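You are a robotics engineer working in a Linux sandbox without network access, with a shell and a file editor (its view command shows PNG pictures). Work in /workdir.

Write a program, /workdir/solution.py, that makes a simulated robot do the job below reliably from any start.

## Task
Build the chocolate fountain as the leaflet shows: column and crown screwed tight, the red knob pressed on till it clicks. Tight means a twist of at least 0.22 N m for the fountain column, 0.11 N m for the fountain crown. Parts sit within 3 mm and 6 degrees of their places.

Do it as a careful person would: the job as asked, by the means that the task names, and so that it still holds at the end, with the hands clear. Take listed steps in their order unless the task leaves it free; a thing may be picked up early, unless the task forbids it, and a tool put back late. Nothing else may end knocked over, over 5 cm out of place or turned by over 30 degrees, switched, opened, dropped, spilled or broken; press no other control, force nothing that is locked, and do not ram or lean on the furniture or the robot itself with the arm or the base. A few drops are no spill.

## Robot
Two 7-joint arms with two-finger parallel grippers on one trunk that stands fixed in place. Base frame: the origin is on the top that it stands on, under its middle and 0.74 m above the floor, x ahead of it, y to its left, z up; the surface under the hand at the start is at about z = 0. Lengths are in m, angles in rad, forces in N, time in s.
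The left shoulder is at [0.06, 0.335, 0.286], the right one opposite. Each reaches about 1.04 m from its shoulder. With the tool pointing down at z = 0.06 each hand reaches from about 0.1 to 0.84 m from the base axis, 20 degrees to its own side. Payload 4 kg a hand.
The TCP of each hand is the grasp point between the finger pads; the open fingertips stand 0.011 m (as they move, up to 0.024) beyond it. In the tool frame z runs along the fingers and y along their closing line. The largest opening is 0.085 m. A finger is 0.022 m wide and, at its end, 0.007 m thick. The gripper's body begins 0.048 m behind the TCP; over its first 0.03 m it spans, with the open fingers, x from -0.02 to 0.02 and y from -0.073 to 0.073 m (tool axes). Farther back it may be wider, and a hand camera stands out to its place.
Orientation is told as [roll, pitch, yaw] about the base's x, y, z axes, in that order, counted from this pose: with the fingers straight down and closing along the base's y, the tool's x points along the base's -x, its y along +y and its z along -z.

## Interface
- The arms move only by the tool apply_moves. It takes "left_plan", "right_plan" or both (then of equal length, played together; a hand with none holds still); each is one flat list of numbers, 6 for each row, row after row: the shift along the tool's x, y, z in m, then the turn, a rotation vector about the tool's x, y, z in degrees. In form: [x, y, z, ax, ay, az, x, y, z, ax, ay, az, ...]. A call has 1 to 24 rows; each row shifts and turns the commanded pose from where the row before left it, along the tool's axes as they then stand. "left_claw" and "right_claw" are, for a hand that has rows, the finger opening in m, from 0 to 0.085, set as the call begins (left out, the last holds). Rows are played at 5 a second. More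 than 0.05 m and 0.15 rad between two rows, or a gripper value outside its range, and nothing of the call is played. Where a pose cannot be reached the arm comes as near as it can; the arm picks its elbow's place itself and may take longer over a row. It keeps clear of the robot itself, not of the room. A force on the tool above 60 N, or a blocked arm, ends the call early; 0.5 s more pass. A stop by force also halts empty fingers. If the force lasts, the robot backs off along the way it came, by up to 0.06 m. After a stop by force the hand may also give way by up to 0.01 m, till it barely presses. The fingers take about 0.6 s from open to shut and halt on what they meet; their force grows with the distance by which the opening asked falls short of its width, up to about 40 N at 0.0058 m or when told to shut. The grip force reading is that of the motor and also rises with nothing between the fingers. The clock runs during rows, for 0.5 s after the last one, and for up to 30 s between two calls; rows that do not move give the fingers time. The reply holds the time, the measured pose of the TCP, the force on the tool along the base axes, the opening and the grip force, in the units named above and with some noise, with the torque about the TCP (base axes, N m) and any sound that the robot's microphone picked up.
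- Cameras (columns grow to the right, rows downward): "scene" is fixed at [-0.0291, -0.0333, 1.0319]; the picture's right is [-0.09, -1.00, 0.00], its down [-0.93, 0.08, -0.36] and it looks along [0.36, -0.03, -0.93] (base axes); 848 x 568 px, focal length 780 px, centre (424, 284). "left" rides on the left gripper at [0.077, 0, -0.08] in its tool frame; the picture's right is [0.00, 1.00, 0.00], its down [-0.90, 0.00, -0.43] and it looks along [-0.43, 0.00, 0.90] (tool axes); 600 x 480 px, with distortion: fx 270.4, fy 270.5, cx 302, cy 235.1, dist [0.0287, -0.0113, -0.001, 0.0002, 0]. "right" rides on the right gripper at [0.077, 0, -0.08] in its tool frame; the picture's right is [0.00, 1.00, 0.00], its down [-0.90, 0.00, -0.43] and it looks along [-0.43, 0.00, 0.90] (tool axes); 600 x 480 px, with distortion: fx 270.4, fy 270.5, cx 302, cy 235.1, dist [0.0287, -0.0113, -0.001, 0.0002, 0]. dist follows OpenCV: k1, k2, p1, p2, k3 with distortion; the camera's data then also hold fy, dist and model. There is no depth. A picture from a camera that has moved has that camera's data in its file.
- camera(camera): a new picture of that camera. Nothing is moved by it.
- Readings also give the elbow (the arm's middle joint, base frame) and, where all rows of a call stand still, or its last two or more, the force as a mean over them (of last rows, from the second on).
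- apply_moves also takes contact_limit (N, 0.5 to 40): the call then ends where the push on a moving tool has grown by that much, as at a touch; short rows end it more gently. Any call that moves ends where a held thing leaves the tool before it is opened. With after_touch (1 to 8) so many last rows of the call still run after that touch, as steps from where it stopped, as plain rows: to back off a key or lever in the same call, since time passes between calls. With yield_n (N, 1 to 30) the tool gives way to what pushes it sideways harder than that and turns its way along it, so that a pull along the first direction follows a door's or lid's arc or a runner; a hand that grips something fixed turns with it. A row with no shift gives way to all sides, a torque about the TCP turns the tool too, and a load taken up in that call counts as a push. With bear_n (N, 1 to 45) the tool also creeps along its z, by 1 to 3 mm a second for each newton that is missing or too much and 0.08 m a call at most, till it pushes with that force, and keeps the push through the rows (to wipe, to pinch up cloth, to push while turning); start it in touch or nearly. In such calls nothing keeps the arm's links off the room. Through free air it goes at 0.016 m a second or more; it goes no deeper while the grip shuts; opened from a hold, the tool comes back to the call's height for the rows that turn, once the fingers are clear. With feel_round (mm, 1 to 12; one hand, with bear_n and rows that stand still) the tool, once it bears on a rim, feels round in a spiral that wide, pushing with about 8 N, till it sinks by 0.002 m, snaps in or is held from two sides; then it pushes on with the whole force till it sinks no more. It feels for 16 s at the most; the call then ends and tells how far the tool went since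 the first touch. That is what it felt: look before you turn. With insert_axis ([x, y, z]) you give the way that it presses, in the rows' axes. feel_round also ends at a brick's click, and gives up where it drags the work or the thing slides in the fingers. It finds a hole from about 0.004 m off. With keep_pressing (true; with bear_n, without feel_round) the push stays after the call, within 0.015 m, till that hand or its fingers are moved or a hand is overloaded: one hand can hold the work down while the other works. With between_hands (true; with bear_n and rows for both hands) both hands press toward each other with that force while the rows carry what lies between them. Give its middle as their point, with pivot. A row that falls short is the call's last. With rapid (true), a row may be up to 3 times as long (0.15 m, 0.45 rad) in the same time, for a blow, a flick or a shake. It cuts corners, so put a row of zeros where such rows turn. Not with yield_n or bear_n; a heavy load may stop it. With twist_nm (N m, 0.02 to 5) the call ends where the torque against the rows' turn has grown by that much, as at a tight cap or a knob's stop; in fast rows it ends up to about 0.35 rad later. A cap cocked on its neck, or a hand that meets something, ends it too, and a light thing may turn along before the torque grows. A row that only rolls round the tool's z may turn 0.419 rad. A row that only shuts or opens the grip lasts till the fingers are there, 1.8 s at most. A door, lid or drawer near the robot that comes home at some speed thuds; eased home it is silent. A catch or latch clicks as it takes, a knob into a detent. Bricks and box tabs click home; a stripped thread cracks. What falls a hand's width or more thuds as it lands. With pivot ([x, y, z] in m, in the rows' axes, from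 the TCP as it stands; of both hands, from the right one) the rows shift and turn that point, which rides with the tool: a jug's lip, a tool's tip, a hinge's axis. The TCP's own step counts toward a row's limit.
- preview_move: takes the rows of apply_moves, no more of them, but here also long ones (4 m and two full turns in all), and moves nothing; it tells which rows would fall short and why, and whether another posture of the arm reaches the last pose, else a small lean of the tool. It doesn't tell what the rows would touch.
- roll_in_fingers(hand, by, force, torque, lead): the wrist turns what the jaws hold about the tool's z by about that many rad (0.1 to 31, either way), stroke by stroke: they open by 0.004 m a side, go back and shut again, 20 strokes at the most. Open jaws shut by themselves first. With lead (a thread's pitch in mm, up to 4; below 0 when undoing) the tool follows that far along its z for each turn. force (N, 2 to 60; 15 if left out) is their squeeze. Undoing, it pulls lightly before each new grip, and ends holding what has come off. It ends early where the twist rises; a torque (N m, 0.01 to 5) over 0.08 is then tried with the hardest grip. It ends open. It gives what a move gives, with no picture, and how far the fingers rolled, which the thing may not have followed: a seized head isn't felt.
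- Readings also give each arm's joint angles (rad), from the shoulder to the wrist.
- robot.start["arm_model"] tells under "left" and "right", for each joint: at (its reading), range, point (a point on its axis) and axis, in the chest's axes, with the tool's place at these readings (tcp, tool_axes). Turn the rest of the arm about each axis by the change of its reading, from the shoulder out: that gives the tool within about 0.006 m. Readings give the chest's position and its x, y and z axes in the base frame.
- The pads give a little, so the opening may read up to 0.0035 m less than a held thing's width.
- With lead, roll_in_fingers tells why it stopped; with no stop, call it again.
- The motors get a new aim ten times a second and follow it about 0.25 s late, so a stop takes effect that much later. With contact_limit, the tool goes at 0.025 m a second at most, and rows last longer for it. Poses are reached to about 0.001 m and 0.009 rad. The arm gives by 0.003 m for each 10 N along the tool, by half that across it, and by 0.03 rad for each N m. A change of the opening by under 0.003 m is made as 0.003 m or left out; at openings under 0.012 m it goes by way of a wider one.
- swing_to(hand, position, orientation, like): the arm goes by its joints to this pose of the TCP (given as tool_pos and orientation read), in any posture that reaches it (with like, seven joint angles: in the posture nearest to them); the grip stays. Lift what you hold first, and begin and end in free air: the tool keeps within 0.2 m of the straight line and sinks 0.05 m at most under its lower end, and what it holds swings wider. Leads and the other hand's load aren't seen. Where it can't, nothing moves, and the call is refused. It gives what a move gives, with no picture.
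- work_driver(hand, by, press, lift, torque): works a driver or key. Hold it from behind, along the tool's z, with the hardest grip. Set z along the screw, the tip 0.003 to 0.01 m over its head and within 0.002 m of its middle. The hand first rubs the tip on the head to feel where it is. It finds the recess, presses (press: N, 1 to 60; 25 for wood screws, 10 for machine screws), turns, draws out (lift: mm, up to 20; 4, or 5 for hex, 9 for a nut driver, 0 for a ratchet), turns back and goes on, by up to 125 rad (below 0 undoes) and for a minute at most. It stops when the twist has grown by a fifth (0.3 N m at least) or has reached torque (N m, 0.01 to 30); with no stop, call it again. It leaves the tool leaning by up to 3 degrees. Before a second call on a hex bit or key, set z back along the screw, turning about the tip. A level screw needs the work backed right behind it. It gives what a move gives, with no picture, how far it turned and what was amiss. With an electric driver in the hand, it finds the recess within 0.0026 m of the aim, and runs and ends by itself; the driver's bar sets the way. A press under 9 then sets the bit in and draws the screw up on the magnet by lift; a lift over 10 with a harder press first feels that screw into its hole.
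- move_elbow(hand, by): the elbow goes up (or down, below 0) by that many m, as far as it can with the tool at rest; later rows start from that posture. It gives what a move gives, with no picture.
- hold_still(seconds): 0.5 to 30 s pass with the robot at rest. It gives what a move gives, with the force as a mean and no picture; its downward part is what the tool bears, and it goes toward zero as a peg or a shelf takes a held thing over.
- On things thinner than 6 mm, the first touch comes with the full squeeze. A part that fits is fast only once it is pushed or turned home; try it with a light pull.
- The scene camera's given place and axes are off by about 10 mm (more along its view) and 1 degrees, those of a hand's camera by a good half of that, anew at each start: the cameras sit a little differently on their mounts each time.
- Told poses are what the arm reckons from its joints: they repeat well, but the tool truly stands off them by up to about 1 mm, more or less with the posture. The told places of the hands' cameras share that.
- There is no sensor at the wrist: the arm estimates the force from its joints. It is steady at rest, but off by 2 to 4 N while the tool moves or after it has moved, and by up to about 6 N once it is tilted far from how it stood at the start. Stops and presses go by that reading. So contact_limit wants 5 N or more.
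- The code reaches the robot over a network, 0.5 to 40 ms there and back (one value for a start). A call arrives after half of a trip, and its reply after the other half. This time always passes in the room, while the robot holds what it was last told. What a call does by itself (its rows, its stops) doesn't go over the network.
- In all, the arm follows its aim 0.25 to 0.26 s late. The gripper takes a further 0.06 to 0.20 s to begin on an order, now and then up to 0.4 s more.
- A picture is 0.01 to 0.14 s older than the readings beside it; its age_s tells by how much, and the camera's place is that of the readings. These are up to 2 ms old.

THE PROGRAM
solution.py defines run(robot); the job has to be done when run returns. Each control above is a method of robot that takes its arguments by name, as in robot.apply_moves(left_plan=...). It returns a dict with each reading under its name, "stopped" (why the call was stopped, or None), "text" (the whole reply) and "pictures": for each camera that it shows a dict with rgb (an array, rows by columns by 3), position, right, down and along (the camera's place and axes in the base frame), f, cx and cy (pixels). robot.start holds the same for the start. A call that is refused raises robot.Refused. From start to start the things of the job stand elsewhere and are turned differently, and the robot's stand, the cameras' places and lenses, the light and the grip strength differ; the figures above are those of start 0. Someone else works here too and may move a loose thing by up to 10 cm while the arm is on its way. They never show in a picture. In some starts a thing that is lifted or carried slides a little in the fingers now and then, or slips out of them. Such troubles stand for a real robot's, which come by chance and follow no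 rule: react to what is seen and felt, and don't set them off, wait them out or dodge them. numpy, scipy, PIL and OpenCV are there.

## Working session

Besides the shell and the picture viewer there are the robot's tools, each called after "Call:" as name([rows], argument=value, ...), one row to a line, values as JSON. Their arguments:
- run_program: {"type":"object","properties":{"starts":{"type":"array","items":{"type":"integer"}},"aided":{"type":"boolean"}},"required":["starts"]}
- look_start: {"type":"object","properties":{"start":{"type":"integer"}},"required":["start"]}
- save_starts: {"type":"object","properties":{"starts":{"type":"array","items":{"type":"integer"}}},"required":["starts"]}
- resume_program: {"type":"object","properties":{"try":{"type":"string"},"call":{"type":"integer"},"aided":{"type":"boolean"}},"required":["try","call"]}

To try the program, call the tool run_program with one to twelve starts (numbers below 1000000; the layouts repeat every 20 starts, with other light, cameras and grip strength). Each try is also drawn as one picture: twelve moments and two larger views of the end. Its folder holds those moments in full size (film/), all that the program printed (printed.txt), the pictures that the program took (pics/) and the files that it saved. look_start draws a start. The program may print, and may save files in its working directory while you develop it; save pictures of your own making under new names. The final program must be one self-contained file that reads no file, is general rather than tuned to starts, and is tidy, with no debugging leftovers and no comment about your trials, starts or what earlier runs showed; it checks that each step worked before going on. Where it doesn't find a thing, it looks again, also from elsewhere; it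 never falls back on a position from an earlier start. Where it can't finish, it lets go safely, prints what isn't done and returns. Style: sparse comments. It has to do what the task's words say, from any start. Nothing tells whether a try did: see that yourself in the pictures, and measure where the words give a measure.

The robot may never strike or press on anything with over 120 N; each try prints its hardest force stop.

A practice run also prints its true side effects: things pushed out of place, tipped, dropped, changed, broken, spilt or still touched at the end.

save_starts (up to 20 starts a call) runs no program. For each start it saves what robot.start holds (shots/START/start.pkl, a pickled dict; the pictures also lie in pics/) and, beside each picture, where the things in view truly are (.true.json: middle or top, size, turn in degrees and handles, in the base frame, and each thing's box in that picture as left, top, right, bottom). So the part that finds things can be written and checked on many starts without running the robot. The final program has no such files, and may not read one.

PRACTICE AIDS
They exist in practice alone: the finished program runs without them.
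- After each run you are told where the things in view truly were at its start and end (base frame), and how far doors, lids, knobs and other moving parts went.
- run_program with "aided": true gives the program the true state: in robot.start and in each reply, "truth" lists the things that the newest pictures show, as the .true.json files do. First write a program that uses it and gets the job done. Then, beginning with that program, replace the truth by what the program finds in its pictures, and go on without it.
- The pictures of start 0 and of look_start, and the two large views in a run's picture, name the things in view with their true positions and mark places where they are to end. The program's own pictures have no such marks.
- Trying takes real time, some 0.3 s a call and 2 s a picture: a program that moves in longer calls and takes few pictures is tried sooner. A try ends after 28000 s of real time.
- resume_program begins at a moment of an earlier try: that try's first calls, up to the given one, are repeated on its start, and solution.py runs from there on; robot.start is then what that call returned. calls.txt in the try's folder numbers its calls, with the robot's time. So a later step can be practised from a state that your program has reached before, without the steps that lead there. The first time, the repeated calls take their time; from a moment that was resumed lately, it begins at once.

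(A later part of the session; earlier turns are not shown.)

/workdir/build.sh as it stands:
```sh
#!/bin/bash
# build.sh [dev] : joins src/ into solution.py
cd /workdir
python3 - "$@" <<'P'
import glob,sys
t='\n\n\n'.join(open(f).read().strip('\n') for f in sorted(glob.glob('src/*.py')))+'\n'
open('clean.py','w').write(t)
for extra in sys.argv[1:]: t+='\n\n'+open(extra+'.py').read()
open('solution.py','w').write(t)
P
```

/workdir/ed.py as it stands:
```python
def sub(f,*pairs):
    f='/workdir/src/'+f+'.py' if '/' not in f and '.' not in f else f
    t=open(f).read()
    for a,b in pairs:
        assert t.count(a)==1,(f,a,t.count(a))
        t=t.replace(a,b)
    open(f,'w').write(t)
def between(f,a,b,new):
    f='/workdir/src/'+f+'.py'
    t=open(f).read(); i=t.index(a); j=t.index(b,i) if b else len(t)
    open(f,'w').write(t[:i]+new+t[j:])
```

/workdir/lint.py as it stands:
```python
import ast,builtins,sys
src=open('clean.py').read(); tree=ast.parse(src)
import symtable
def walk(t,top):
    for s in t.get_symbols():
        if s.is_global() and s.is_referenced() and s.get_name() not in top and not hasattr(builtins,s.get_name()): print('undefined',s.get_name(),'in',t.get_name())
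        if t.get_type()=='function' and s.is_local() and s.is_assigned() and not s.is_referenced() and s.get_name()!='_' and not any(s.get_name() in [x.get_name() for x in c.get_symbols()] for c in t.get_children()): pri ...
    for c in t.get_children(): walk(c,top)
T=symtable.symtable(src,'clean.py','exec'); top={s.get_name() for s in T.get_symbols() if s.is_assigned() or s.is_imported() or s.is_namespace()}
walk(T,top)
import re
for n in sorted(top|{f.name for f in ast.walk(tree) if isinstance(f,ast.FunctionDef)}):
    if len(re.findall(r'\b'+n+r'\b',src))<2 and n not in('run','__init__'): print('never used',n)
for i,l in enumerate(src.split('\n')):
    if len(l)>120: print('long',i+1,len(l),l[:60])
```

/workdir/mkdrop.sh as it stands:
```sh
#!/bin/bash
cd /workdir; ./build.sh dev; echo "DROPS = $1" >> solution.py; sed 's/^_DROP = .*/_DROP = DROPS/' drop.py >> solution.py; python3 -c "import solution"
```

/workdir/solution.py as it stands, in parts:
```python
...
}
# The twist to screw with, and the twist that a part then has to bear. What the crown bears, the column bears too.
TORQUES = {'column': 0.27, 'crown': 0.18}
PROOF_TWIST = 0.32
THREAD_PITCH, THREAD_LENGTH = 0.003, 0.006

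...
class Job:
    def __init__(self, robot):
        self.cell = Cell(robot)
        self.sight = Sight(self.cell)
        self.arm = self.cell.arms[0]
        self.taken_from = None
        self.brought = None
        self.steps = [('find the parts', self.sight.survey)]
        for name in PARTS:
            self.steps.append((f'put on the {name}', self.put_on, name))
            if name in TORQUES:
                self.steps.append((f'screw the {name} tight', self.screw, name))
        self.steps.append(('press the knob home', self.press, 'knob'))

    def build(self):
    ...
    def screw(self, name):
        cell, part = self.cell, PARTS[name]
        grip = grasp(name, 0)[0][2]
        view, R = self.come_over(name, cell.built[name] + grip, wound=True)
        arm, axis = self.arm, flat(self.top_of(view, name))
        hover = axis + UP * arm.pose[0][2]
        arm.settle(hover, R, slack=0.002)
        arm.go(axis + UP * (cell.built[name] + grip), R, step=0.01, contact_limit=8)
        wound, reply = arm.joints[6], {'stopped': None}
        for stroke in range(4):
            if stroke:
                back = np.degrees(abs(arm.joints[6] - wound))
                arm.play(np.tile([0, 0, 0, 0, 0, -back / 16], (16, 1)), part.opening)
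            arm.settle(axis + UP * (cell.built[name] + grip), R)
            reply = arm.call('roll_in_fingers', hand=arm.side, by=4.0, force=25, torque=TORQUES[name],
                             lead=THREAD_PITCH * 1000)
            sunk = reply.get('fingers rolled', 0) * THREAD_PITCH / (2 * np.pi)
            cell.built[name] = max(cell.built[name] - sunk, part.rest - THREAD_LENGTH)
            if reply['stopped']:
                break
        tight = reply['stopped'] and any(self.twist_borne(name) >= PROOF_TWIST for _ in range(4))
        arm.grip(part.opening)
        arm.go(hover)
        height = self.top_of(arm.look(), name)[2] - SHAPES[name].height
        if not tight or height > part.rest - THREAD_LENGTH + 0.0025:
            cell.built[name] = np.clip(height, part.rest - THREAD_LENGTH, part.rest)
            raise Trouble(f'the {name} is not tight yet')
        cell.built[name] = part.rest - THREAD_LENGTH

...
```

Call:
run_program(starts=[115,116,117,118,119,110])

```text
start 115: the program ran to its end; ended at 656 s after 352 calls; force stops 0; side effects: none; picture: runs/040_start115/film.png
truly, at the start (base frame, m): fountain base middle [0.343, 0.031, 0.042], turned -90.0 degrees; fountain basin middle [0.365, 0.36, 0.021], turned -90.0 degrees; fountain auger middle [0.295, 0.21, 0.097], turned -90.0 degrees; large fountain tier middle [0.38, -0.277, 0.02], turned -94.0 degrees; middle fountain tier middle [0.258, -0.145, 0.02], turned -94.0 degrees; small fountain tier middle [0.234, -0.288, 0.02], turned -94.0 degrees; fountain column middle [0.405, 0.21, 0.079], turned -90.0 degrees; fountain crown middle [0.222, 0.4, 0.019], turned -90.0 degrees; auger knob middle [0.222, 0.3, 0.016], turned -90.0 degrees; basin tray middle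 [0.325, 0.315, 0.017], turned -90.0 degrees; leaflet middle [0.59, 0.045, 0.133], turned -90.0 degrees; tier tray middle [0.324, -0.219, 0.006], turned -94.0 degrees
truly, at the end (base frame, m): fountain base middle [0.343, 0.031, 0.042], turned -90.0 degrees; fountain basin middle [0.343, 0.032, 0.072], turned 165.0 degrees; fountain auger middle [0.343, 0.031, 0.163], turned -150.0 degrees; large fountain tier middle [0.343, 0.031, 0.096], turned -94.0 degrees; middle fountain tier middle [0.343, 0.031, 0.131], turned -123.0 degrees; small fountain tier middle [0.343, 0.031, 0.166], turned -109.0 degrees; fountain column middle [0.343, 0.031, 0.133], turned -127.0 degrees; fountain crown middle [0.343, 0.031, 0.213], turned -75.0 degrees; auger knob middle [0.343, 0.031, 0.255], turned -75.0 degrees
The fountain is built.

start 116: the program ran to its end; ended at 706 s after 378 calls; force stops 0; side effects: none; picture: runs/040_start116/film.png
truly, at the start (base frame, m): fountain base middle [0.385, -0.071, 0.042], turned -83.0 degrees; fountain basin middle [0.415, 0.26, 0.021], turned -90.0 degrees; fountain auger middle [0.345, 0.11, 0.097], turned -90.0 degrees; large fountain tier middle [0.381, -0.42, 0.02], turned -106.0 degrees; middle fountain tier middle [0.291, -0.264, 0.02], turned -106.0 degrees; small fountain tier middle [0.236, -0.4, 0.02], turned -106.0 degrees; fountain column middle [0.455, 0.11, 0.079], turned -90.0 degrees; fountain crown middle [0.272, 0.3, 0.019], turned -90.0 degrees; auger knob middle [0.272, 0.2, 0.016], turned -90.0 degrees; basin tray middle [0.375, 0.215, 0.017], turned -90.0 degrees; tier tray middle [0.338, -0.351, 0.006], turned -106.0 degrees; leaflet middle [0.641, -0.041, 0.133], turned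 -91.0 degrees
truly, at the end (base frame, m): fountain base middle [0.385, -0.071, 0.042], turned -83.0 degrees; fountain basin middle [0.386, -0.071, 0.072], turned 75.0 degrees; fountain auger middle [0.385, -0.071, 0.163], turned -165.0 degrees; large fountain tier middle [0.386, -0.071, 0.096], turned -91.0 degrees; middle fountain tier middle [0.386, -0.071, 0.131], turned -137.0 degrees; small fountain tier middle [0.386, -0.072, 0.166], turned -91.0 degrees; fountain column middle [0.385, -0.071, 0.133], turned -142.0 degrees; fountain crown middle [0.385, -0.071, 0.213], turned 164.0 degrees; auger knob middle [0.385, -0.071, 0.255], turned 0.0 degrees
While trying to put on the basin: the basin has been moved.
The fountain is built.

start 117: the program ran to its end; ended at 777 s after 421 calls; force stops 0; side effects: none; picture: runs/040_start117/film.png
truly, at the start (base frame, m): fountain base middle [0.347, -0.073, 0.042], turned -94.0 degrees; fountain basin middle [0.415, 0.26, 0.021], turned -90.0 degrees; fountain auger middle [0.345, 0.11, 0.097], turned -90.0 degrees; large fountain tier middle [0.382, -0.376, 0.02], turned -85.0 degrees; middle fountain tier middle [0.242, -0.262, 0.02], turned -85.0 degrees; small fountain tier middle [0.239, -0.408, 0.02], turned -85.0 degrees; fountain column middle [0.455, 0.11, 0.079], turned -90.0 degrees; fountain crown middle [0.272, 0.3, 0.019], turned -90.0 degrees; auger knob middle [0.272, 0.2, 0.016], turned -90.0 degrees; basin tray middle [0.375, 0.215, 0.017], turned -90.0 degrees; leaflet middle [0.643, 0.005, 0.133], turned -90.0 degrees; tier tray middle [0.318, -0.326, 0.006], turned -85.0 degrees
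truly, at the end (base frame, m): fountain base middle [0.347, -0.071, 0.042], turned -105.0 degrees; fountain basin middle [0.347, -0.072, 0.072], turned 70.0 degrees; fountain auger middle [0.347, -0.071, 0.163], turned -150.0 degrees; large fountain tier middle [0.347, -0.071, 0.096], turned -86.0 degrees; middle fountain tier middle [0.347, -0.071, 0.131], turned -100.0 degrees; small fountain tier middle [0.347, -0.072, 0.166], turned -41.0 degrees; fountain column middle [0.347, -0.071, 0.133], turned -169.0 degrees; fountain crown middle [0.347, -0.071, 0.213], turned 166.0 degrees; auger knob middle [0.347, -0.071, 0.255], turned 0.0 degrees
While trying to screw the column tight: the column is not tight yet.
The fountain is built.

start 118: the program ran to its end; ended at 676 s after 349 calls; force stops 0; side effects: none; picture: runs/040_start118/film.png
truly, at the start (base frame, m): fountain base middle [0.4, -0.034, 0.042], turned -98.0 degrees; fountain basin middle [0.415, 0.26, 0.021], turned -90.0 degrees; fountain auger middle [0.345, 0.11, 0.097], turned -90.0 degrees; large fountain tier middle [0.436, -0.38, 0.02], turned -91.0 degrees; middle fountain tier middle [0.309, -0.251, 0.02], turned -91.0 degrees; small fountain tier middle [0.291, -0.396, 0.02], turned -91.0 degrees; fountain column middle [0.455, 0.11, 0.079], turned -90.0 degrees; fountain crown middle [0.272, 0.3, 0.019], turned -90.0 degrees; auger knob middle [0.272, 0.2, 0.016], turned -90.0 degrees; leaflet middle [0.65, -0.04, 0.133], turned -90.0 degrees; tier tray middle [0.377, -0.323, 0.006], turned -91.0 degrees; basin tray middle [0.375, 0.215, 0.017], turned -90.0 degrees
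truly, at the end (base frame, m): fountain base middle [0.4, -0.033, 0.042], turned -98.0 degrees; fountain basin middle [0.4, -0.034, 0.072], turned 78.0 degrees; fountain auger middle [0.399, -0.033, 0.163], turned -165.0 degrees; large fountain tier middle [0.4, -0.033, 0.096], turned -84.0 degrees; middle fountain tier middle [0.4, -0.033, 0.131], turned -107.0 degrees; small fountain tier middle [0.4, -0.034, 0.166], turned -62.0 degrees; fountain column middle [0.4, -0.033, 0.133], turned -173.0 degrees; fountain crown middle [0.4, -0.033, 0.213], turned 165.0 degrees; auger knob middle [0.399, -0.033, 0.255], turned 0.0 degrees
The fountain is built.

start 119: the program ran to its end; ended at 680 s after 365 calls; force stops 0; side effects: none; picture: runs/040_start119/film.png
truly, at the start (base frame, m): fountain base middle [0.365, -0.055, 0.042], turned -107.0 degrees; fountain basin middle [0.415, 0.26, 0.021], turned -90.0 degrees; fountain auger middle [0.345, 0.11, 0.097], turned -90.0 degrees; large fountain tier middle [0.428, -0.376, 0.02], turned -91.0 degrees; middle fountain tier middle [0.3, -0.249, 0.02], turned -91.0 degrees; small fountain tier middle [0.283, -0.393, 0.02], turned -91.0 degrees; fountain column middle [0.455, 0.11, 0.079], turned -90.0 degrees; fountain crown middle [0.272, 0.3, 0.019], turned -90.0 degrees; auger knob middle [0.272, 0.2, 0.016], turned -90.0 degrees; basin tray middle [0.375, 0.215, 0.017], turned -90.0 degrees; leaflet middle [0.642, -0.01, 0.133], turned -88.0 degrees; tier tray middle [0.369, -0.32, 0.006], turned -91.0 degrees
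truly, at the end (base frame, m): fountain base middle [0.365, -0.055, 0.042], turned -107.0 degrees; fountain basin middle [0.366, -0.055, 0.072], turned 73.0 degrees; fountain auger middle [0.365, -0.056, 0.163], turned -150.0 degrees; large fountain tier middle [0.365, -0.054, 0.096], turned -78.0 degrees; middle fountain tier middle [0.365, -0.055, 0.131], turned -108.0 degrees; small fountain tier middle [0.366, -0.055, 0.166], turned -62.0 degrees; fountain column middle [0.365, -0.055, 0.133], turned -172.0 degrees; fountain crown middle [0.365, -0.055, 0.213], turned 164.0 degrees; auger knob middle [0.365, -0.056, 0.255], turned 0.0 degrees
The fountain is built.

start 110: the program ran to its end; ended at 682 s after 348 calls; force stops 0; side effects: none; picture: runs/040_start110/film.png
truly, at the start (base frame, m): fountain base middle [0.396, -0.126, 0.042], turned -92.0 degrees; fountain basin middle [0.402, 0.165, 0.021], turned -91.0 degrees; fountain auger middle [0.33, 0.016, 0.097], turned -91.0 degrees; large fountain tier middle [0.433, -0.468, 0.02], turned -89.0 degrees; middle fountain tier middle [0.302, -0.344, 0.02], turned -89.0 degrees; small fountain tier middle [0.288, -0.489, 0.02], turned -89.0 degrees; fountain column middle [0.44, 0.015, 0.079], turned -91.0 degrees; fountain crown middle [0.259, 0.207, 0.019], turned -91.0 degrees; auger knob middle [0.258, 0.107, 0.016], turned -91.0 degrees; tier tray middle [0.373, -0.413, 0.006], turned -89.0 degrees; basin tray middle [0.361, 0.121, 0.017], turned -91.0 degrees; leaflet middle [0.649, -0.149, 0.133], turned -90.0 degrees
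truly, at the end (base frame, m): fountain base middle [0.396, -0.126, 0.042], turned -92.0 degrees; fountain basin middle [0.397, -0.126, 0.072], turned 60.0 degrees; fountain auger middle [0.396, -0.126, 0.163], turned -121.0 degrees; large fountain tier middle [0.396, -0.126, 0.096], turned 120.0 degrees; middle fountain tier middle [0.396, -0.126, 0.131], turned -105.0 degrees; small fountain tier middle [0.396, -0.126, 0.166], turned -59.0 degrees; fountain column middle [0.396, -0.126, 0.133], turned 172.0 degrees; fountain crown middle [0.396, -0.126, 0.213], turned -121.0 degrees; auger knob middle [0.396, -0.126, 0.255], turned -136.0 degrees
The fountain is built.
```

```bash
cd /workdir; for r in 31 32 39; do python3 summ.py $r | grep -v "While\|#[0-9]" | cut -c1-420 | sed 's/\[.The fountain is built.*//' ; done
```

```text
## 031_start6 
    [-100 -180] 12.7 [-103 169] 0.49 [-103 169] [-103 169 -120] 12.5 [-107 162 -125] 0.19 [-107 162 -127] [-107 162 -127] 0.77 [-107 162 -127] [-107 162 -127] heard: snap@press 32.3 | inserts 7
## 031_start8 
    [-105 -138] 14.3 [-118 -159] 0.49 [-118 -159] [-118 -159 -79] 12.4 [-120 -163 -79] 0.19 [-120 -163 -80] [-120 -163 -80] 0.21 [-120 -163 -81] [-120 -163 -81] 0.88 [-120 -163 -82] [-120 -163 -82] heard: snap@press 31.6 | inserts 7
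## 031_start15 
    [-90 -165] 12.7 [-90 -172] 0.53 [-90 -172] [-90 -172 -75] 12.4 [-90 -172 -72] 0.19 [-90 -172 -74] [-90 -172 -74] 0.18 [-90 -172 -75] [-90 -172 -75] 0.22 [-90 -172 -75] [-90 -172 -75] 0.12 [-90 -172 -75] [-90 -172 -75] 0.14 [-90 -172 -75] [-90 -172 -75] 0.52 [-90 -172 -76] [-90 -172 -76] heard: snap@press 32.2 | inserts 7
## 031_start19 
    [-107 -164] 12.7 [-107 -169] 0.28 [-107 -170] [-107 -170] 0.26 [-107 -170] [-107 -170] 0.43 [-107 -171] [-107 -171 -170] 12.4 [-107 -174 -170] 0.19 [-107 -174 -172] [-107 -174 -172] 0.18 [-107 -174 -173] [-107 -174 -173] 0.66 [-107 -174 -173] [-107 -174 -173] heard: snap@press 20.3 | inserts 8
## 031_start27 
    [-89 165] 13.7 [-136 112] 0.62 [-136 112] [-136 112 -60] 12.4 [-137 107 -63] 0.19 [-137 107 -64] [-137 107 -64] 0.42 [-137 107 -65] [-137 107 -65] heard: snap@press 20.2 | inserts 9
## 031_start32 
    [-89 -150] 12.7 [-93 -161] 0.57 [-93 -161] [-93 -161 -60] 12.5 [-99 -170 -67] 0.21 [-99 -170 -68] [-99 -170 -68] 0.33 [-99 -170 -69] [-99 -170 -69] heard: snap@press 19.9 | inserts 9
## 032_start8 
    [-105 -138] 12.5 [-105 -146] 0.47 [-105 -146] heard: thud, thud@swing 0.2 S S [-105 -146 -78] 12.4 [-105 -147 -76] 0.53 [-105 -147 -79] [-105 -147 -79] heard: snap@press 33.3 | inserts 7
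## 032_start22 
    [-112 -163] 12.5 [-112 -170] 0.45 [-112 -170] S S [-112 -170 -56] 12.4 [-112 -172 -57] 0.43 [-112 -173 -59] [-112 -173 -59] heard: snap@press 31.6 | inserts 7
## 032_start27 
    175 REFUSED swing_to it found no way there; nothing moved {'hand': 'right', 'position': [0.1188062846450823, -0.32006397908303386, 0.2999197318446891], 'l
    [-89 120] 12.5 [-90 116] 0.12 [-91 112] [-91 112] 0.21 [-95 107] [-95 107] 0.42 [-96 107] S S S [-93 110 -60] 12.4 [-93 108 -59] 0.42 [-93 108 -62] [-93 108 -62] heard: snap@press 19.4 | inserts 15
## 032_start35 
    S S [-90 -163] 12.5 [-90 -170] 0.71 [-90 -170] [-90 -170 -75] 12.4 [-90 -170 -72] 0.34 [-90 -170 -75] [-90 -170 -75] heard: snap@press 31.3 | inserts 7
## 032_start43 
    [-94 -149] 12.7 [-94 -157] 0.40 [-94 -157] [-94 -157 -75] 12.4 [-94 -157 -71] 0.49 [-94 -157 -75] [-94 -157 -75] heard: snap@press 32.5 | inserts 7
## 032_start47 
    [-89 165] 14.9 [-110 137] -0.07 [-114 -174] [-114 -174] 0.01 [-114 -180] [-114 -180] 0.00 [-114 174] [-114 174] 0.04 [-114 168] [-114 168] 0.6 [-114 138] -0.01 [-115 -172] [-115 -172] -0.04 [-115 -178] [-115 -178] 0.03 [-115 176] [-115 176] 0.02 [-115 170] [-115 170] 0.5 [-117 131] 0.40 [-117 131] [-117 131 -60] 12.2 [-117 131 -52] 0.49 [-117 131 -56] [-117 131 -56] heard: snap@press 20.3 | inserts 7
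## 032_start50 
    [-92 180] 12.7 [-92 172] 0.47 [-92 172] [-92 172 -135] 12.4 [-92 172 -132] 0.35 [-92 172 -135] [-92 172 -135] heard: snap@press 20.0 | inserts 7
## 032_start51 
    [-98 -165] 12.5 [-98 -172] 0.44 [-98 -172] [-98 -172 -65] 12.4 [-98 -172 -62] 0.47 [-98 -173 -65] [-98 -173 -65] heard: snap@press 19.7 | inserts 7
## 039_start6 
    [-100 -164] 13.7 [-110 -179] 0.04 [-112 -132] [-112 -132] 0.07 [-112 -138] [-112 -138] -0.01 [-112 -144] [-112 -144] -0.03 [-112 -149] [-112 -149] 0.6 [-112 177] 0.44 [-112 176] heard: thud@_call -0.3 S S S S middle tier [176] S S S S | inserts 4
## 039_start7 ['Stopped: could not put on the large tier. Not done: put on the large tier, put on the middle tier, put on the small tier.', 'calls 227 looks 44 cpu 76']
    [-89 -118] 12.7 [-89 -122] 0.31 [-89 -124] [-89 -124] 0.53 [-89 -125] heard: thud@_call 0.6 S S S S S S S S S S S S S S S S S S S S | inserts 2
## 039_start8 
    [-105 -123] 12.7 [-106 -131] 0.45 [-106 -131] heard: thud@_call -1.1 large tier [-106 -131] heard: thud@_call -0.3 middle tier [-106 -131] heard: thud@_call 0.4 S S S S | inserts 3
## 039_start9 
    [-105 -148] 12.5 [-105 -157] 0.44 [-105 -157] heard: thud@_call -2.5 S S S S heard: thud@_call -3.1 S S S S heard: thud@_call -3.1 S S S S | inserts 5
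```

```bash
cd /workdir; PYTHONPATH=/workdir python3 - <<'E'
from ed import *
sub('b_shape',("""# The twist to screw with, and the twist that a part then has to bear. What the crown bears, the column bears too.
TORQUES = {'column': 0.27, 'crown': 0.18}
PROOF_TWIST = 0.32
""","""SCREWED = ('column', 'crown')
# The twist that ends the spinning down, and the twist that a part then has to bear. The column bears the crown's too.
SEATING_TWIST, PROOF_TWIST = 0.18, 0.32
"""))
sub('g_job',("if name in TORQUES:","if name in SCREWED:"),("torque=TORQUES[name]","torque=SEATING_TWIST"))
E
cat > mkupto.sh <<'E'
#!/bin/bash
cd /workdir; ./build.sh dev; cat >> solution.py <<P

_build0 = Job.build
def _build(self):
    del self.steps[$1:]
    _build0(self)
Job.build = _build
P
python3 -c "import solution"
E
chmod +x mkupto.sh; ./mkupto.sh 4
```

```text
(no output)
```

Call:
run_program(starts=[27,47,6,8,12,1,13,17], aided=true)

```text
start 27: the program ran to its end; ended at 278 s after 128 calls; force stops 0; side effects: none; picture: runs/041_start27/film.png
truly, at the start (base frame, m): fountain base middle [0.301, -0.031, 0.042], turned -89.0 degrees; fountain basin middle [0.365, 0.31, 0.021], turned -90.0 degrees; fountain auger middle [0.295, 0.16, 0.097], turned -90.0 degrees; large fountain tier middle [0.379, -0.33, 0.02], turned -85.0 degrees; middle fountain tier middle [0.239, -0.215, 0.02], turned -85.0 degrees; small fountain tier middle [0.236, -0.361, 0.02], turned -85.0 degrees; fountain column middle [0.405, 0.16, 0.079], turned -90.0 degrees; fountain crown middle [0.222, 0.35, 0.019], turned -90.0 degrees; auger knob middle [0.222, 0.25, 0.016], turned -90.0 degrees; leaflet middle [0.6, 0.007, 0.133], turned -90.0 degrees; tier tray middle [0.315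, -0.28, 0.006], turned -85.0 degrees; basin tray middle [0.325, 0.265, 0.017], turned -90.0 degrees
truly, at the end (base frame, m): fountain base middle [0.3, -0.031, 0.042], turned -92.0 degrees; fountain basin middle [0.3, -0.031, 0.072], turned -138.0 degrees; fountain auger middle [0.295, 0.16, 0.097], turned -90.0 degrees; large fountain tier middle [0.379, -0.33, 0.02], turned -85.0 degrees; middle fountain tier middle [0.239, -0.215, 0.02], turned -85.0 degrees; small fountain tier middle [0.236, -0.361, 0.02], turned -85.0 degrees; fountain column middle [0.3, -0.031, 0.133], turned -130.0 degrees; fountain crown middle [0.222, 0.35, 0.019], turned -90.0 degrees; auger knob middle [0.222, 0.25, 0.016], turned -90.0 degrees
The fountain is built.
calls 128 looks 26 cpu 42

start 47: the program ran to its end; ended at 280 s after 130 calls; force stops 0; side effects: none; picture: runs/041_start47/film.png
truly, at the start (base frame, m): fountain base middle [0.301, -0.031, 0.042], turned -89.0 degrees; fountain basin middle [0.365, 0.31, 0.021], turned -90.0 degrees; fountain auger middle [0.295, 0.16, 0.097], turned -90.0 degrees; large fountain tier middle [0.379, -0.33, 0.02], turned -85.0 degrees; middle fountain tier middle [0.239, -0.215, 0.02], turned -85.0 degrees; small fountain tier middle [0.236, -0.361, 0.02], turned -85.0 degrees; fountain column middle [0.405, 0.16, 0.079], turned -90.0 degrees; fountain crown middle [0.222, 0.35, 0.019], turned -90.0 degrees; auger knob middle [0.222, 0.25, 0.016], turned -90.0 degrees; leaflet middle [0.6, 0.007, 0.133], turned -90.0 degrees; basin tray middle [0.325, 0.265, 0.017], turned -90.0 degrees; tier tray middle [0.315, -0.28, 0.006], turned -85.0 degrees
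truly, at the end (base frame, m): fountain base middle [0.3, -0.031, 0.042], turned -91.0 degrees; fountain basin middle [0.3, -0.031, 0.072], turned -137.0 degrees; fountain auger middle [0.295, 0.16, 0.097], turned -90.0 degrees; large fountain tier middle [0.379, -0.33, 0.02], turned -85.0 degrees; middle fountain tier middle [0.239, -0.215, 0.02], turned -85.0 degrees; small fountain tier middle [0.236, -0.361, 0.02], turned -85.0 degrees; fountain column middle [0.3, -0.031, 0.133], turned -129.0 degrees; fountain crown middle [0.222, 0.35, 0.019], turned -90.0 degrees; auger knob middle [0.222, 0.25, 0.016], turned -90.0 degrees
The fountain is built.
calls 130 looks 26 cpu 41

start 6: the program ran to its end; ended at 275 s after 126 calls; force stops 0; side effects: none; picture: runs/041_start6/film.png
truly, at the start (base frame, m): fountain base middle [0.282, 0.037, 0.042], turned -100.0 degrees; fountain basin middle [0.365, 0.36, 0.021], turned -90.0 degrees; fountain auger middle [0.295, 0.21, 0.097], turned -90.0 degrees; large fountain tier middle [0.381, -0.284, 0.02], turned -87.0 degrees; middle fountain tier middle [0.245, -0.166, 0.02], turned -87.0 degrees; small fountain tier middle [0.237, -0.312, 0.02], turned -87.0 degrees; fountain column middle [0.405, 0.21, 0.079], turned -90.0 degrees; fountain crown middle [0.222, 0.4, 0.019], turned -90.0 degrees; auger knob middle [0.222, 0.3, 0.016], turned -90.0 degrees; leaflet middle [0.59, 0.058, 0.133], turned -90.0 degrees; tier tray middle [0.318, -0.232, 0.006], turned -87.0 degrees; basin tray middle [0.325, 0.315, 0.017], turned -90.0 degrees
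truly, at the end (base frame, m): fountain base middle [0.282, 0.037, 0.042], turned -100.0 degrees; fountain basin middle [0.282, 0.037, 0.072], turned -165.0 degrees; fountain auger middle [0.295, 0.21, 0.097], turned -90.0 degrees; large fountain tier middle [0.381, -0.284, 0.02], turned -87.0 degrees; middle fountain tier middle [0.245, -0.166, 0.02], turned -87.0 degrees; small fountain tier middle [0.237, -0.312, 0.02], turned -87.0 degrees; fountain column middle [0.282, 0.037, 0.133], turned -172.0 degrees; fountain crown middle [0.222, 0.4, 0.019], turned -90.0 degrees; auger knob middle [0.222, 0.3, 0.016], turned -90.0 degrees
The fountain is built.
calls 126 looks 26 cpu 44

start 8: the program ran to its end; ended at 285 s after 123 calls; force stops 0; side effects: none; picture: runs/041_start8/film.png
truly, at the start (base frame, m): fountain base middle [0.298, -0.098, 0.042], turned -105.0 degrees; fountain basin middle [0.345, 0.218, 0.021], turned -94.0 degrees; fountain auger middle [0.265, 0.073, 0.097], turned -94.0 degrees; large fountain tier middle [0.356, -0.433, 0.02], turned -93.0 degrees; middle fountain tier middle [0.233, -0.301, 0.02], turned -93.0 degrees; small fountain tier middle [0.21, -0.445, 0.02], turned -93.0 degrees; fountain column middle [0.375, 0.066, 0.079], turned -94.0 degrees; fountain crown middle [0.204, 0.267, 0.019], turned -94.0 degrees; auger knob middle [0.198, 0.167, 0.016], turned -94.0 degrees; basin tray middle [0.302, 0.176, 0.017], turned -94.0 degrees; leaflet middle [0.592, -0.109, 0.133], turned -92.0 degrees; tier tray middle [0.299, -0.375, 0.006], turned -93.0 degrees; checked tea towel middle [0.608, -0.597, 0.023], its own corners [[0.498, -0.538, 0.001], [0.564, -0.687, 0.001], [0.655, -0.733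, 0.019], [0.614, -0.437, 0.001]], 23% lying open
truly, at the end (base frame, m): fountain base middle [0.298, -0.098, 0.042], turned -107.0 degrees; fountain basin middle [0.298, -0.098, 0.072], turned -145.0 degrees; fountain auger middle [0.265, 0.073, 0.097], turned -94.0 degrees; large fountain tier middle [0.356, -0.433, 0.02], turned -93.0 degrees; middle fountain tier middle [0.233, -0.301, 0.02], turned -93.0 degrees; small fountain tier middle [0.21, -0.445, 0.02], turned -93.0 degrees; fountain column middle [0.298, -0.098, 0.133], turned -133.0 degrees; fountain crown middle [0.204, 0.267, 0.019], turned -94.0 degrees; auger knob middle [0.198, 0.167, 0.016], turned -94.0 degrees
The fountain is built.
calls 123 looks 26 cpu 42

start 12: the program ran to its end; ended at 274 s after 127 calls; force stops 0; side effects: none; picture: runs/041_start12/film.png
truly, at the start (base frame, m): fountain base middle [0.345, -0.03, 0.042], turned -89.0 degrees; fountain basin middle [0.365, 0.31, 0.021], turned -90.0 degrees; fountain auger middle [0.295, 0.16, 0.097], turned -90.0 degrees; large fountain tier middle [0.357, -0.35, 0.02], turned -98.0 degrees; middle fountain tier middle [0.246, -0.207, 0.02], turned -98.0 degrees; small fountain tier middle [0.211, -0.349, 0.02], turned -98.0 degrees; fountain column middle [0.405, 0.16, 0.079], turned -90.0 degrees; fountain crown middle [0.222, 0.35, 0.019], turned -90.0 degrees; auger knob middle [0.222, 0.25, 0.016], turned -90.0 degrees; basin tray middle [0.325, 0.265, 0.017], turned -90.0 degrees; leaflet middle [0.592, 0.004, 0.133], turned -92.0 degrees; tier tray middle [0.305, -0.287, 0.006], turned -98.0 degrees
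truly, at the end (base frame, m): fountain base middle [0.344, -0.03, 0.042], turned -89.0 degrees; fountain basin middle [0.344, -0.03, 0.072], turned 91.0 degrees; fountain auger middle [0.295, 0.16, 0.097], turned -90.0 degrees; large fountain tier middle [0.357, -0.35, 0.02], turned -98.0 degrees; middle fountain tier middle [0.246, -0.207, 0.02], turned -98.0 degrees; small fountain tier middle [0.211, -0.349, 0.02], turned -98.0 degrees; fountain column middle [0.344, -0.03, 0.133], turned -127.0 degrees; fountain crown middle [0.222, 0.35, 0.019], turned -90.0 degrees; auger knob middle [0.222, 0.25, 0.016], turned -90.0 degrees
The fountain is built.
calls 127 looks 26 cpu 43

start 1: the program ran to its end; ended at 280 s after 127 calls; force stops 0; side effects: none; picture: runs/041_start1/film.png
truly, at the start (base frame, m): fountain base middle [0.35, -0.052, 0.042], turned -97.0 degrees; fountain basin middle [0.394, 0.265, 0.021], turned -89.0 degrees; fountain auger middle [0.326, 0.115, 0.097], turned -89.0 degrees; large fountain tier middle [0.377, -0.373, 0.02], turned -94.0 degrees; middle fountain tier middle [0.255, -0.24, 0.02], turned -94.0 degrees; small fountain tier middle [0.231, -0.384, 0.02], turned -94.0 degrees; fountain column middle [0.436, 0.116, 0.079], turned -89.0 degrees; fountain crown middle [0.251, 0.304, 0.019], turned -89.0 degrees; auger knob middle [0.252, 0.204, 0.016], turned -89.0 degrees; leaflet middle [0.636, -0.162, 0.133], turned -90.0 degrees; basin tray middle [0.355, 0.22, 0.017], turned -89.0 degrees; tier tray middle [0.321, -0.315, 0.006], turned -94.0 degrees
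truly, at the end (base frame, m): fountain base middle [0.35, -0.052, 0.042], turned -97.0 degrees; fountain basin middle [0.35, -0.052, 0.072], turned 76.0 degrees; fountain auger middle [0.326, 0.115, 0.097], turned -89.0 degrees; large fountain tier middle [0.377, -0.373, 0.02], turned -94.0 degrees; middle fountain tier middle [0.255, -0.24, 0.02], turned -94.0 degrees; small fountain tier middle [0.231, -0.384, 0.02], turned -94.0 degrees; fountain column middle [0.35, -0.052, 0.133], turned -171.0 degrees; fountain crown middle [0.251, 0.304, 0.019], turned -89.0 degrees; auger knob middle [0.252, 0.204, 0.016], turned -89.0 degrees
The fountain is built.
calls 127 looks 26 cpu 44

start 13: the program ran to its end; ended at 278 s after 129 calls; force stops 0; side effects: none; picture: runs/041_start13/film.png
truly, at the start (base frame, m): fountain base middle [0.28, -0.003, 0.042], turned -76.0 degrees; fountain basin middle [0.36, 0.316, 0.021], turned -91.0 degrees; fountain auger middle [0.288, 0.167, 0.097], turned -91.0 degrees; large fountain tier middle [0.36, -0.355, 0.02], turned -99.0 degrees; middle fountain tier middle [0.251, -0.212, 0.02], turned -99.0 degrees; small fountain tier middle [0.214, -0.353, 0.02], turned -99.0 degrees; fountain column middle [0.398, 0.166, 0.079], turned -91.0 degrees; fountain crown middle [0.217, 0.358, 0.019], turned -91.0 degrees; auger knob middle [0.216, 0.258, 0.016], turned -91.0 degrees; leaflet middle [0.593, -0.047, 0.133], turned -90.0 degrees; tier tray middle [0.309, -0.292, 0.006], turned -99.0 degrees; basin tray middle [0.319, 0.272, 0.017], turned -91.0 degrees
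truly, at the end (base frame, m): fountain base middle [0.28, -0.003, 0.042], turned -76.0 degrees; fountain basin middle [0.28, -0.004, 0.072], turned -151.0 degrees; fountain auger middle [0.288, 0.167, 0.097], turned -91.0 degrees; large fountain tier middle [0.36, -0.355, 0.02], turned -99.0 degrees; middle fountain tier middle [0.251, -0.212, 0.02], turned -99.0 degrees; small fountain tier middle [0.214, -0.353, 0.02], turned -99.0 degrees; fountain column middle [0.28, -0.003, 0.133], turned -128.0 degrees; fountain crown middle [0.217, 0.358, 0.019], turned -91.0 degrees; auger knob middle [0.216, 0.258, 0.016], turned -91.0 degrees
The fountain is built.
calls 129 looks 26 cpu 42

start 17: the program ran to its end; ended at 280 s after 126 calls; force stops 0; side effects: none; picture: runs/041_start17/film.png
truly, at the start (base frame, m): fountain base middle [0.347, -0.073, 0.042], turned -94.0 degrees; fountain basin middle [0.415, 0.26, 0.021], turned -90.0 degrees; fountain auger middle [0.345, 0.11, 0.097], turned -90.0 degrees; large fountain tier middle [0.382, -0.376, 0.02], turned -85.0 degrees; middle fountain tier middle [0.242, -0.262, 0.02], turned -85.0 degrees; small fountain tier middle [0.239, -0.408, 0.02], turned -85.0 degrees; fountain column middle [0.455, 0.11, 0.079], turned -90.0 degrees; fountain crown middle [0.272, 0.3, 0.019], turned -90.0 degrees; auger knob middle [0.272, 0.2, 0.016], turned -90.0 degrees; basin tray middle [0.375, 0.215, 0.017], turned -90.0 degrees; leaflet middle [0.643, 0.005, 0.133], turned -90.0 degrees; tier tray middle [0.318, -0.326, 0.006], turned -85.0 degrees
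truly, at the end (base frame, m): fountain base middle [0.347, -0.072, 0.042], turned -95.0 degrees; fountain basin middle [0.347, -0.072, 0.072], turned 75.0 degrees; fountain auger middle [0.345, 0.11, 0.097], turned -90.0 degrees; large fountain tier middle [0.382, -0.376, 0.02], turned -85.0 degrees; middle fountain tier middle [0.242, -0.262, 0.02], turned -85.0 degrees; small fountain tier middle [0.239, -0.408, 0.02], turned -85.0 degrees; fountain column middle [0.347, -0.072, 0.133], turned -157.0 degrees; fountain crown middle [0.272, 0.3, 0.019], turned -90.0 degrees; auger knob middle [0.272, 0.2, 0.016], turned -90.0 degrees
The fountain is built.
calls 126 looks 26 cpu 42
```

```bash
cd /workdir; python3 summ.py 41 | cut -c1-420 | sed 's/\[.The fountain is built.*//'
```

```text
## 041_start1 
    [-97 -164] 12.5 [-97 -171] 0.29 [-97 -171] [-97 -171] 0.35 [-97 -171] | inserts 2
## 041_start6 
    [-100 -164] 12.5 [-99 -172] 0.65 [-100 -172] | inserts 2
## 041_start8 
    [-105 -123] 12.7 [-106 -132] 0.40 [-107 -133] | inserts 2
## 041_start12 
    [-90 -119] 12.5 [-89 -127] 0.42 [-89 -127] | inserts 2
## 041_start13 
    [-76 -120] 12.5 [-76 -128] 0.41 [-76 -128] | inserts 2
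## 041_start17 
    [-94 -150] 12.5 [-95 -155] 0.32 [-95 -157] | inserts 2
## 041_start27 
    [-89 -119] 12.5 [-90 -128] 0.32 [-92 -130] | inserts 2
## 041_start47 
    [-89 -120] 12.5 [-91 -129] 0.29 [-91 -129] [-91 -129] 0.59 [-91 -129] | inserts 2
```

```bash
cd /workdir; cp -r src src_041; ./mkdrop.sh "{'basin':'A','auger':'A','crown':'A','knob':'A'}"
```

```text
(no output)
```

Call:
run_program(starts=[10,14,15], aided=true)

```text
start 10: the program ran to its end; ended at 968 s after 514 calls; force stops 0; side effects: none; picture: runs/042_start10/film.png
truly, at the start (base frame, m): fountain base middle [0.396, -0.126, 0.042], turned -92.0 degrees; fountain basin middle [0.402, 0.165, 0.021], turned -91.0 degrees; fountain auger middle [0.33, 0.016, 0.097], turned -91.0 degrees; large fountain tier middle [0.433, -0.468, 0.02], turned -89.0 degrees; middle fountain tier middle [0.302, -0.344, 0.02], turned -89.0 degrees; small fountain tier middle [0.288, -0.489, 0.02], turned -89.0 degrees; fountain column middle [0.44, 0.015, 0.079], turned -91.0 degrees; fountain crown middle [0.259, 0.207, 0.019], turned -91.0 degrees; auger knob middle [0.258, 0.107, 0.016], turned -91.0 degrees; basin tray middle [0.361, 0.121, 0.017], turned -91.0 degrees; tier tray middle [0.373, -0.413, 0.006], turned -89.0 degrees; leaflet middle [0.649, -0.149, 0.133], turned -90.0 degrees
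truly, at the end (base frame, m): fountain base middle [0.396, -0.126, 0.042], turned -92.0 degrees; fountain basin middle [0.396, -0.126, 0.072], turned 71.0 degrees; fountain auger middle [0.396, -0.126, 0.163], turned 166.0 degrees; large fountain tier middle [0.397, -0.126, 0.096], turned 120.0 degrees; middle fountain tier middle [0.397, -0.126, 0.131], turned -106.0 degrees; small fountain tier middle [0.396, -0.126, 0.166], turned -60.0 degrees; fountain column middle [0.396, -0.126, 0.133], turned 172.0 degrees; fountain crown middle [0.396, -0.126, 0.213], turned -77.0 degrees; auger knob middle [0.397, -0.126, 0.256], turned -154.0 degrees
DROP basin A [0.4812 0.2115 0.2507] [([0.402, 0.17, 0.021], 0)]
While trying to put on the basin: the basin slipped from the fingers.
DROP auger A [0.3306 0.0168 0.3976] [([0.33, 0.016, 0.097], 0)]
While trying to put on the auger: the auger slipped from the fingers.
DROP crown A [0.264  0.2029 0.3108] [([0.263, 0.233, 0.019], 0)]
While trying to put on the crown: the crown slipped from the fingers.
While trying to put on the knob: the knob is not where it had been seen.
DROP knob A [0.3048 0.1352 0.3045] [([0.232, 0.149, 0.016], 0)]
While trying to put on the knob: the knob slipped from the fingers.
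The fountain is built.
calls 510 looks 94 cpu 100

start 14: the program ran to its end; ended at 856 s after 462 calls; force stops 0; side effects: none; picture: runs/042_start14/film.png
truly, at the start (base frame, m): fountain base middle [0.408, -0.036, 0.042], turned -93.0 degrees; fountain basin middle [0.369, 0.27, 0.021], turned -93.0 degrees; fountain auger middle [0.29, 0.125, 0.097], turned -93.0 degrees; large fountain tier middle [0.38, -0.397, 0.02], turned -75.0 degrees; middle fountain tier middle [0.222, -0.311, 0.02], turned -75.0 degrees; small fountain tier middle [0.246, -0.454, 0.02], turned -75.0 degrees; fountain column middle [0.4, 0.118, 0.079], turned -93.0 degrees; fountain crown middle [0.229, 0.319, 0.019], turned -93.0 degrees; auger knob middle [0.223, 0.219, 0.016], turned -93.0 degrees; basin tray middle [0.327, 0.228, 0.017], turned -93.0 degrees; leaflet middle [0.641, -0.024, 0.133], turned -91.0 degrees; tier tray middle [0.308, -0.36, 0.006], turned -75.0 degrees
truly, at the end (base frame, m): fountain base middle [0.408, -0.036, 0.042], turned -93.0 degrees; fountain basin middle [0.407, -0.036, 0.072], turned 80.0 degrees; fountain auger middle [0.407, -0.036, 0.163], turned -75.0 degrees; large fountain tier middle [0.408, -0.036, 0.096], turned -61.0 degrees; middle fountain tier middle [0.408, -0.037, 0.131], turned -106.0 degrees; small fountain tier middle [0.407, -0.036, 0.166], turned -46.0 degrees; fountain column middle [0.408, -0.036, 0.133], turned -116.0 degrees; fountain crown middle [0.408, -0.036, 0.213], turned -37.0 degrees; auger knob middle [0.217, 0.368, 0.017], turned 61.0 degrees
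DROP basin A [0.4336 0.3363 0.2505] [([0.376, 0.279, 0.021], 0)]
While trying to put on the basin: the basin slipped from the fingers.
DROP auger A [0.291  0.1243 0.3977] [([0.29, 0.125, 0.097], 0)]
While trying to put on the auger: the auger slipped from the fingers.
DROP crown A [0.2321 0.3215 0.312 ] [([0.248, 0.337, 0.019], 0)]
While trying to put on the crown: the crown slipped from the fingers.
DROP knob A [0.2286 0.2186 0.3076] [([0.217, 0.368, 0.017], 135)]
While trying to put on the knob: the knob slipped from the fingers.
While trying to put on the knob: the knob is not where it had been seen.
While trying to put on the knob: the knob is not where it had been seen.
Stopped: could not put on the knob. Not done: put on the knob.
calls 458 looks 91 cpu 92

start 15: the program ran to its end; ended at 923 s after 438 calls; force stops 0; side effects: none; picture: runs/042_start15/film.png
truly, at the start (base frame, m): fountain base middle [0.343, 0.031, 0.042], turned -90.0 degrees; fountain basin middle [0.365, 0.36, 0.021], turned -90.0 degrees; fountain auger middle [0.295, 0.21, 0.097], turned -90.0 degrees; large fountain tier middle [0.38, -0.277, 0.02], turned -94.0 degrees; middle fountain tier middle [0.258, -0.145, 0.02], turned -94.0 degrees; small fountain tier middle [0.234, -0.288, 0.02], turned -94.0 degrees; fountain column middle [0.405, 0.21, 0.079], turned -90.0 degrees; fountain crown middle [0.222, 0.4, 0.019], turned -90.0 degrees; auger knob middle [0.222, 0.3, 0.016], turned -90.0 degrees; leaflet middle [0.59, 0.045, 0.133], turned -90.0 degrees; basin tray middle [0.325, 0.315, 0.017], turned -90.0 degrees; tier tray middle [0.324, -0.219, 0.006], turned -94.0 degrees
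truly, at the end (base frame, m): fountain base middle [0.343, 0.031, 0.042], turned -90.0 degrees; fountain basin middle [0.342, 0.032, 0.072], turned 150.0 degrees; fountain auger middle [0.343, 0.032, 0.163], turned -142.0 degrees; large fountain tier middle [0.343, 0.031, 0.096], turned -94.0 degrees; middle fountain tier middle [0.343, 0.032, 0.131], turned -124.0 degrees; small fountain tier middle [0.343, 0.032, 0.166], turned -109.0 degrees; fountain column middle [0.343, 0.031, 0.133], turned -127.0 degrees; fountain crown middle [0.103, 0.391, 0.015], turned -93.0 degrees; auger knob middle [0.222, 0.3, 0.016], turned -90.0 degrees
While trying to put on the basin: the basin has been moved.
DROP basin A [0.4033 0.4108 0.2509] [([0.349, 0.357, 0.021], 0)]
While trying to put on the basin: the basin slipped from the fingers.
DROP auger A [0.2941 0.2099 0.3983] [([0.294, 0.21, 0.097], 0)]
While trying to put on the auger: the auger slipped from the fingers.
DROP crown A [0.2228 0.4015 0.3089] [([0.103, 0.391, 0.015], 180)]
While trying to put on the crown: the crown slipped from the fingers.
While trying to put on the crown: the crown was not found.
While trying to put on the crown: the crown was not found.
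Stopped: could not put on the crown. Not done: put on the crown, screw the crown tight, put on the knob.
calls 435 looks 101 cpu 121
```

```bash
cd /workdir && ls && ./build.sh && python3 lint.py | grep -v ^unused; wc -l solution.py src/*.py; diff -r src src_041 && echo same
```

```text
a1.py
a2.py
a3.py
a4.py
a5.py
a6.py
a7.py
a8.py
a9.py
ba0.py
build.sh
cal0.pkl
cal1.pkl
cal2.pkl
clean.py
dbg.py
dev.py
drop.py
ed.py
ev.py
exp1.py
fing.py
geo.py
kin.py
lib0.py
lib1.py
lib2.py
lib3.py
lib4.py
lint.py
meas.py
mk.sh
mkdrop.sh
mkupto.sh
ortho.py
pics
rect.py
runs
sc.pkl
sc.py
sc2.py
sheet.py
shots
solution.py
solution_dev.py
src
src_017
src_018
src_019
src_020
src_032
src_037
src_040
src_041
start0
summ.py
t1.py
t10.py
t11.py
t12.py
t13.py
t14.py
t15.py
t16.py
t17.py
t18.py
t19.py
t2.py
t20.py
t21.py
t3.py
t4.py
t5.py
t6.py
t7.py
t8.py
t9.py
tight.py
tp.py
truth.pkl
v
vis.py
vt.py
  1217 solution.py
    49 src/a_head.py
   126 src/b_shape.py
   244 src/c_vision.py
   168 src/d_arm.py
   155 src/e_cell.py
   138 src/f_sight.py
   329 src/g_job.py
  2426 total
same
```

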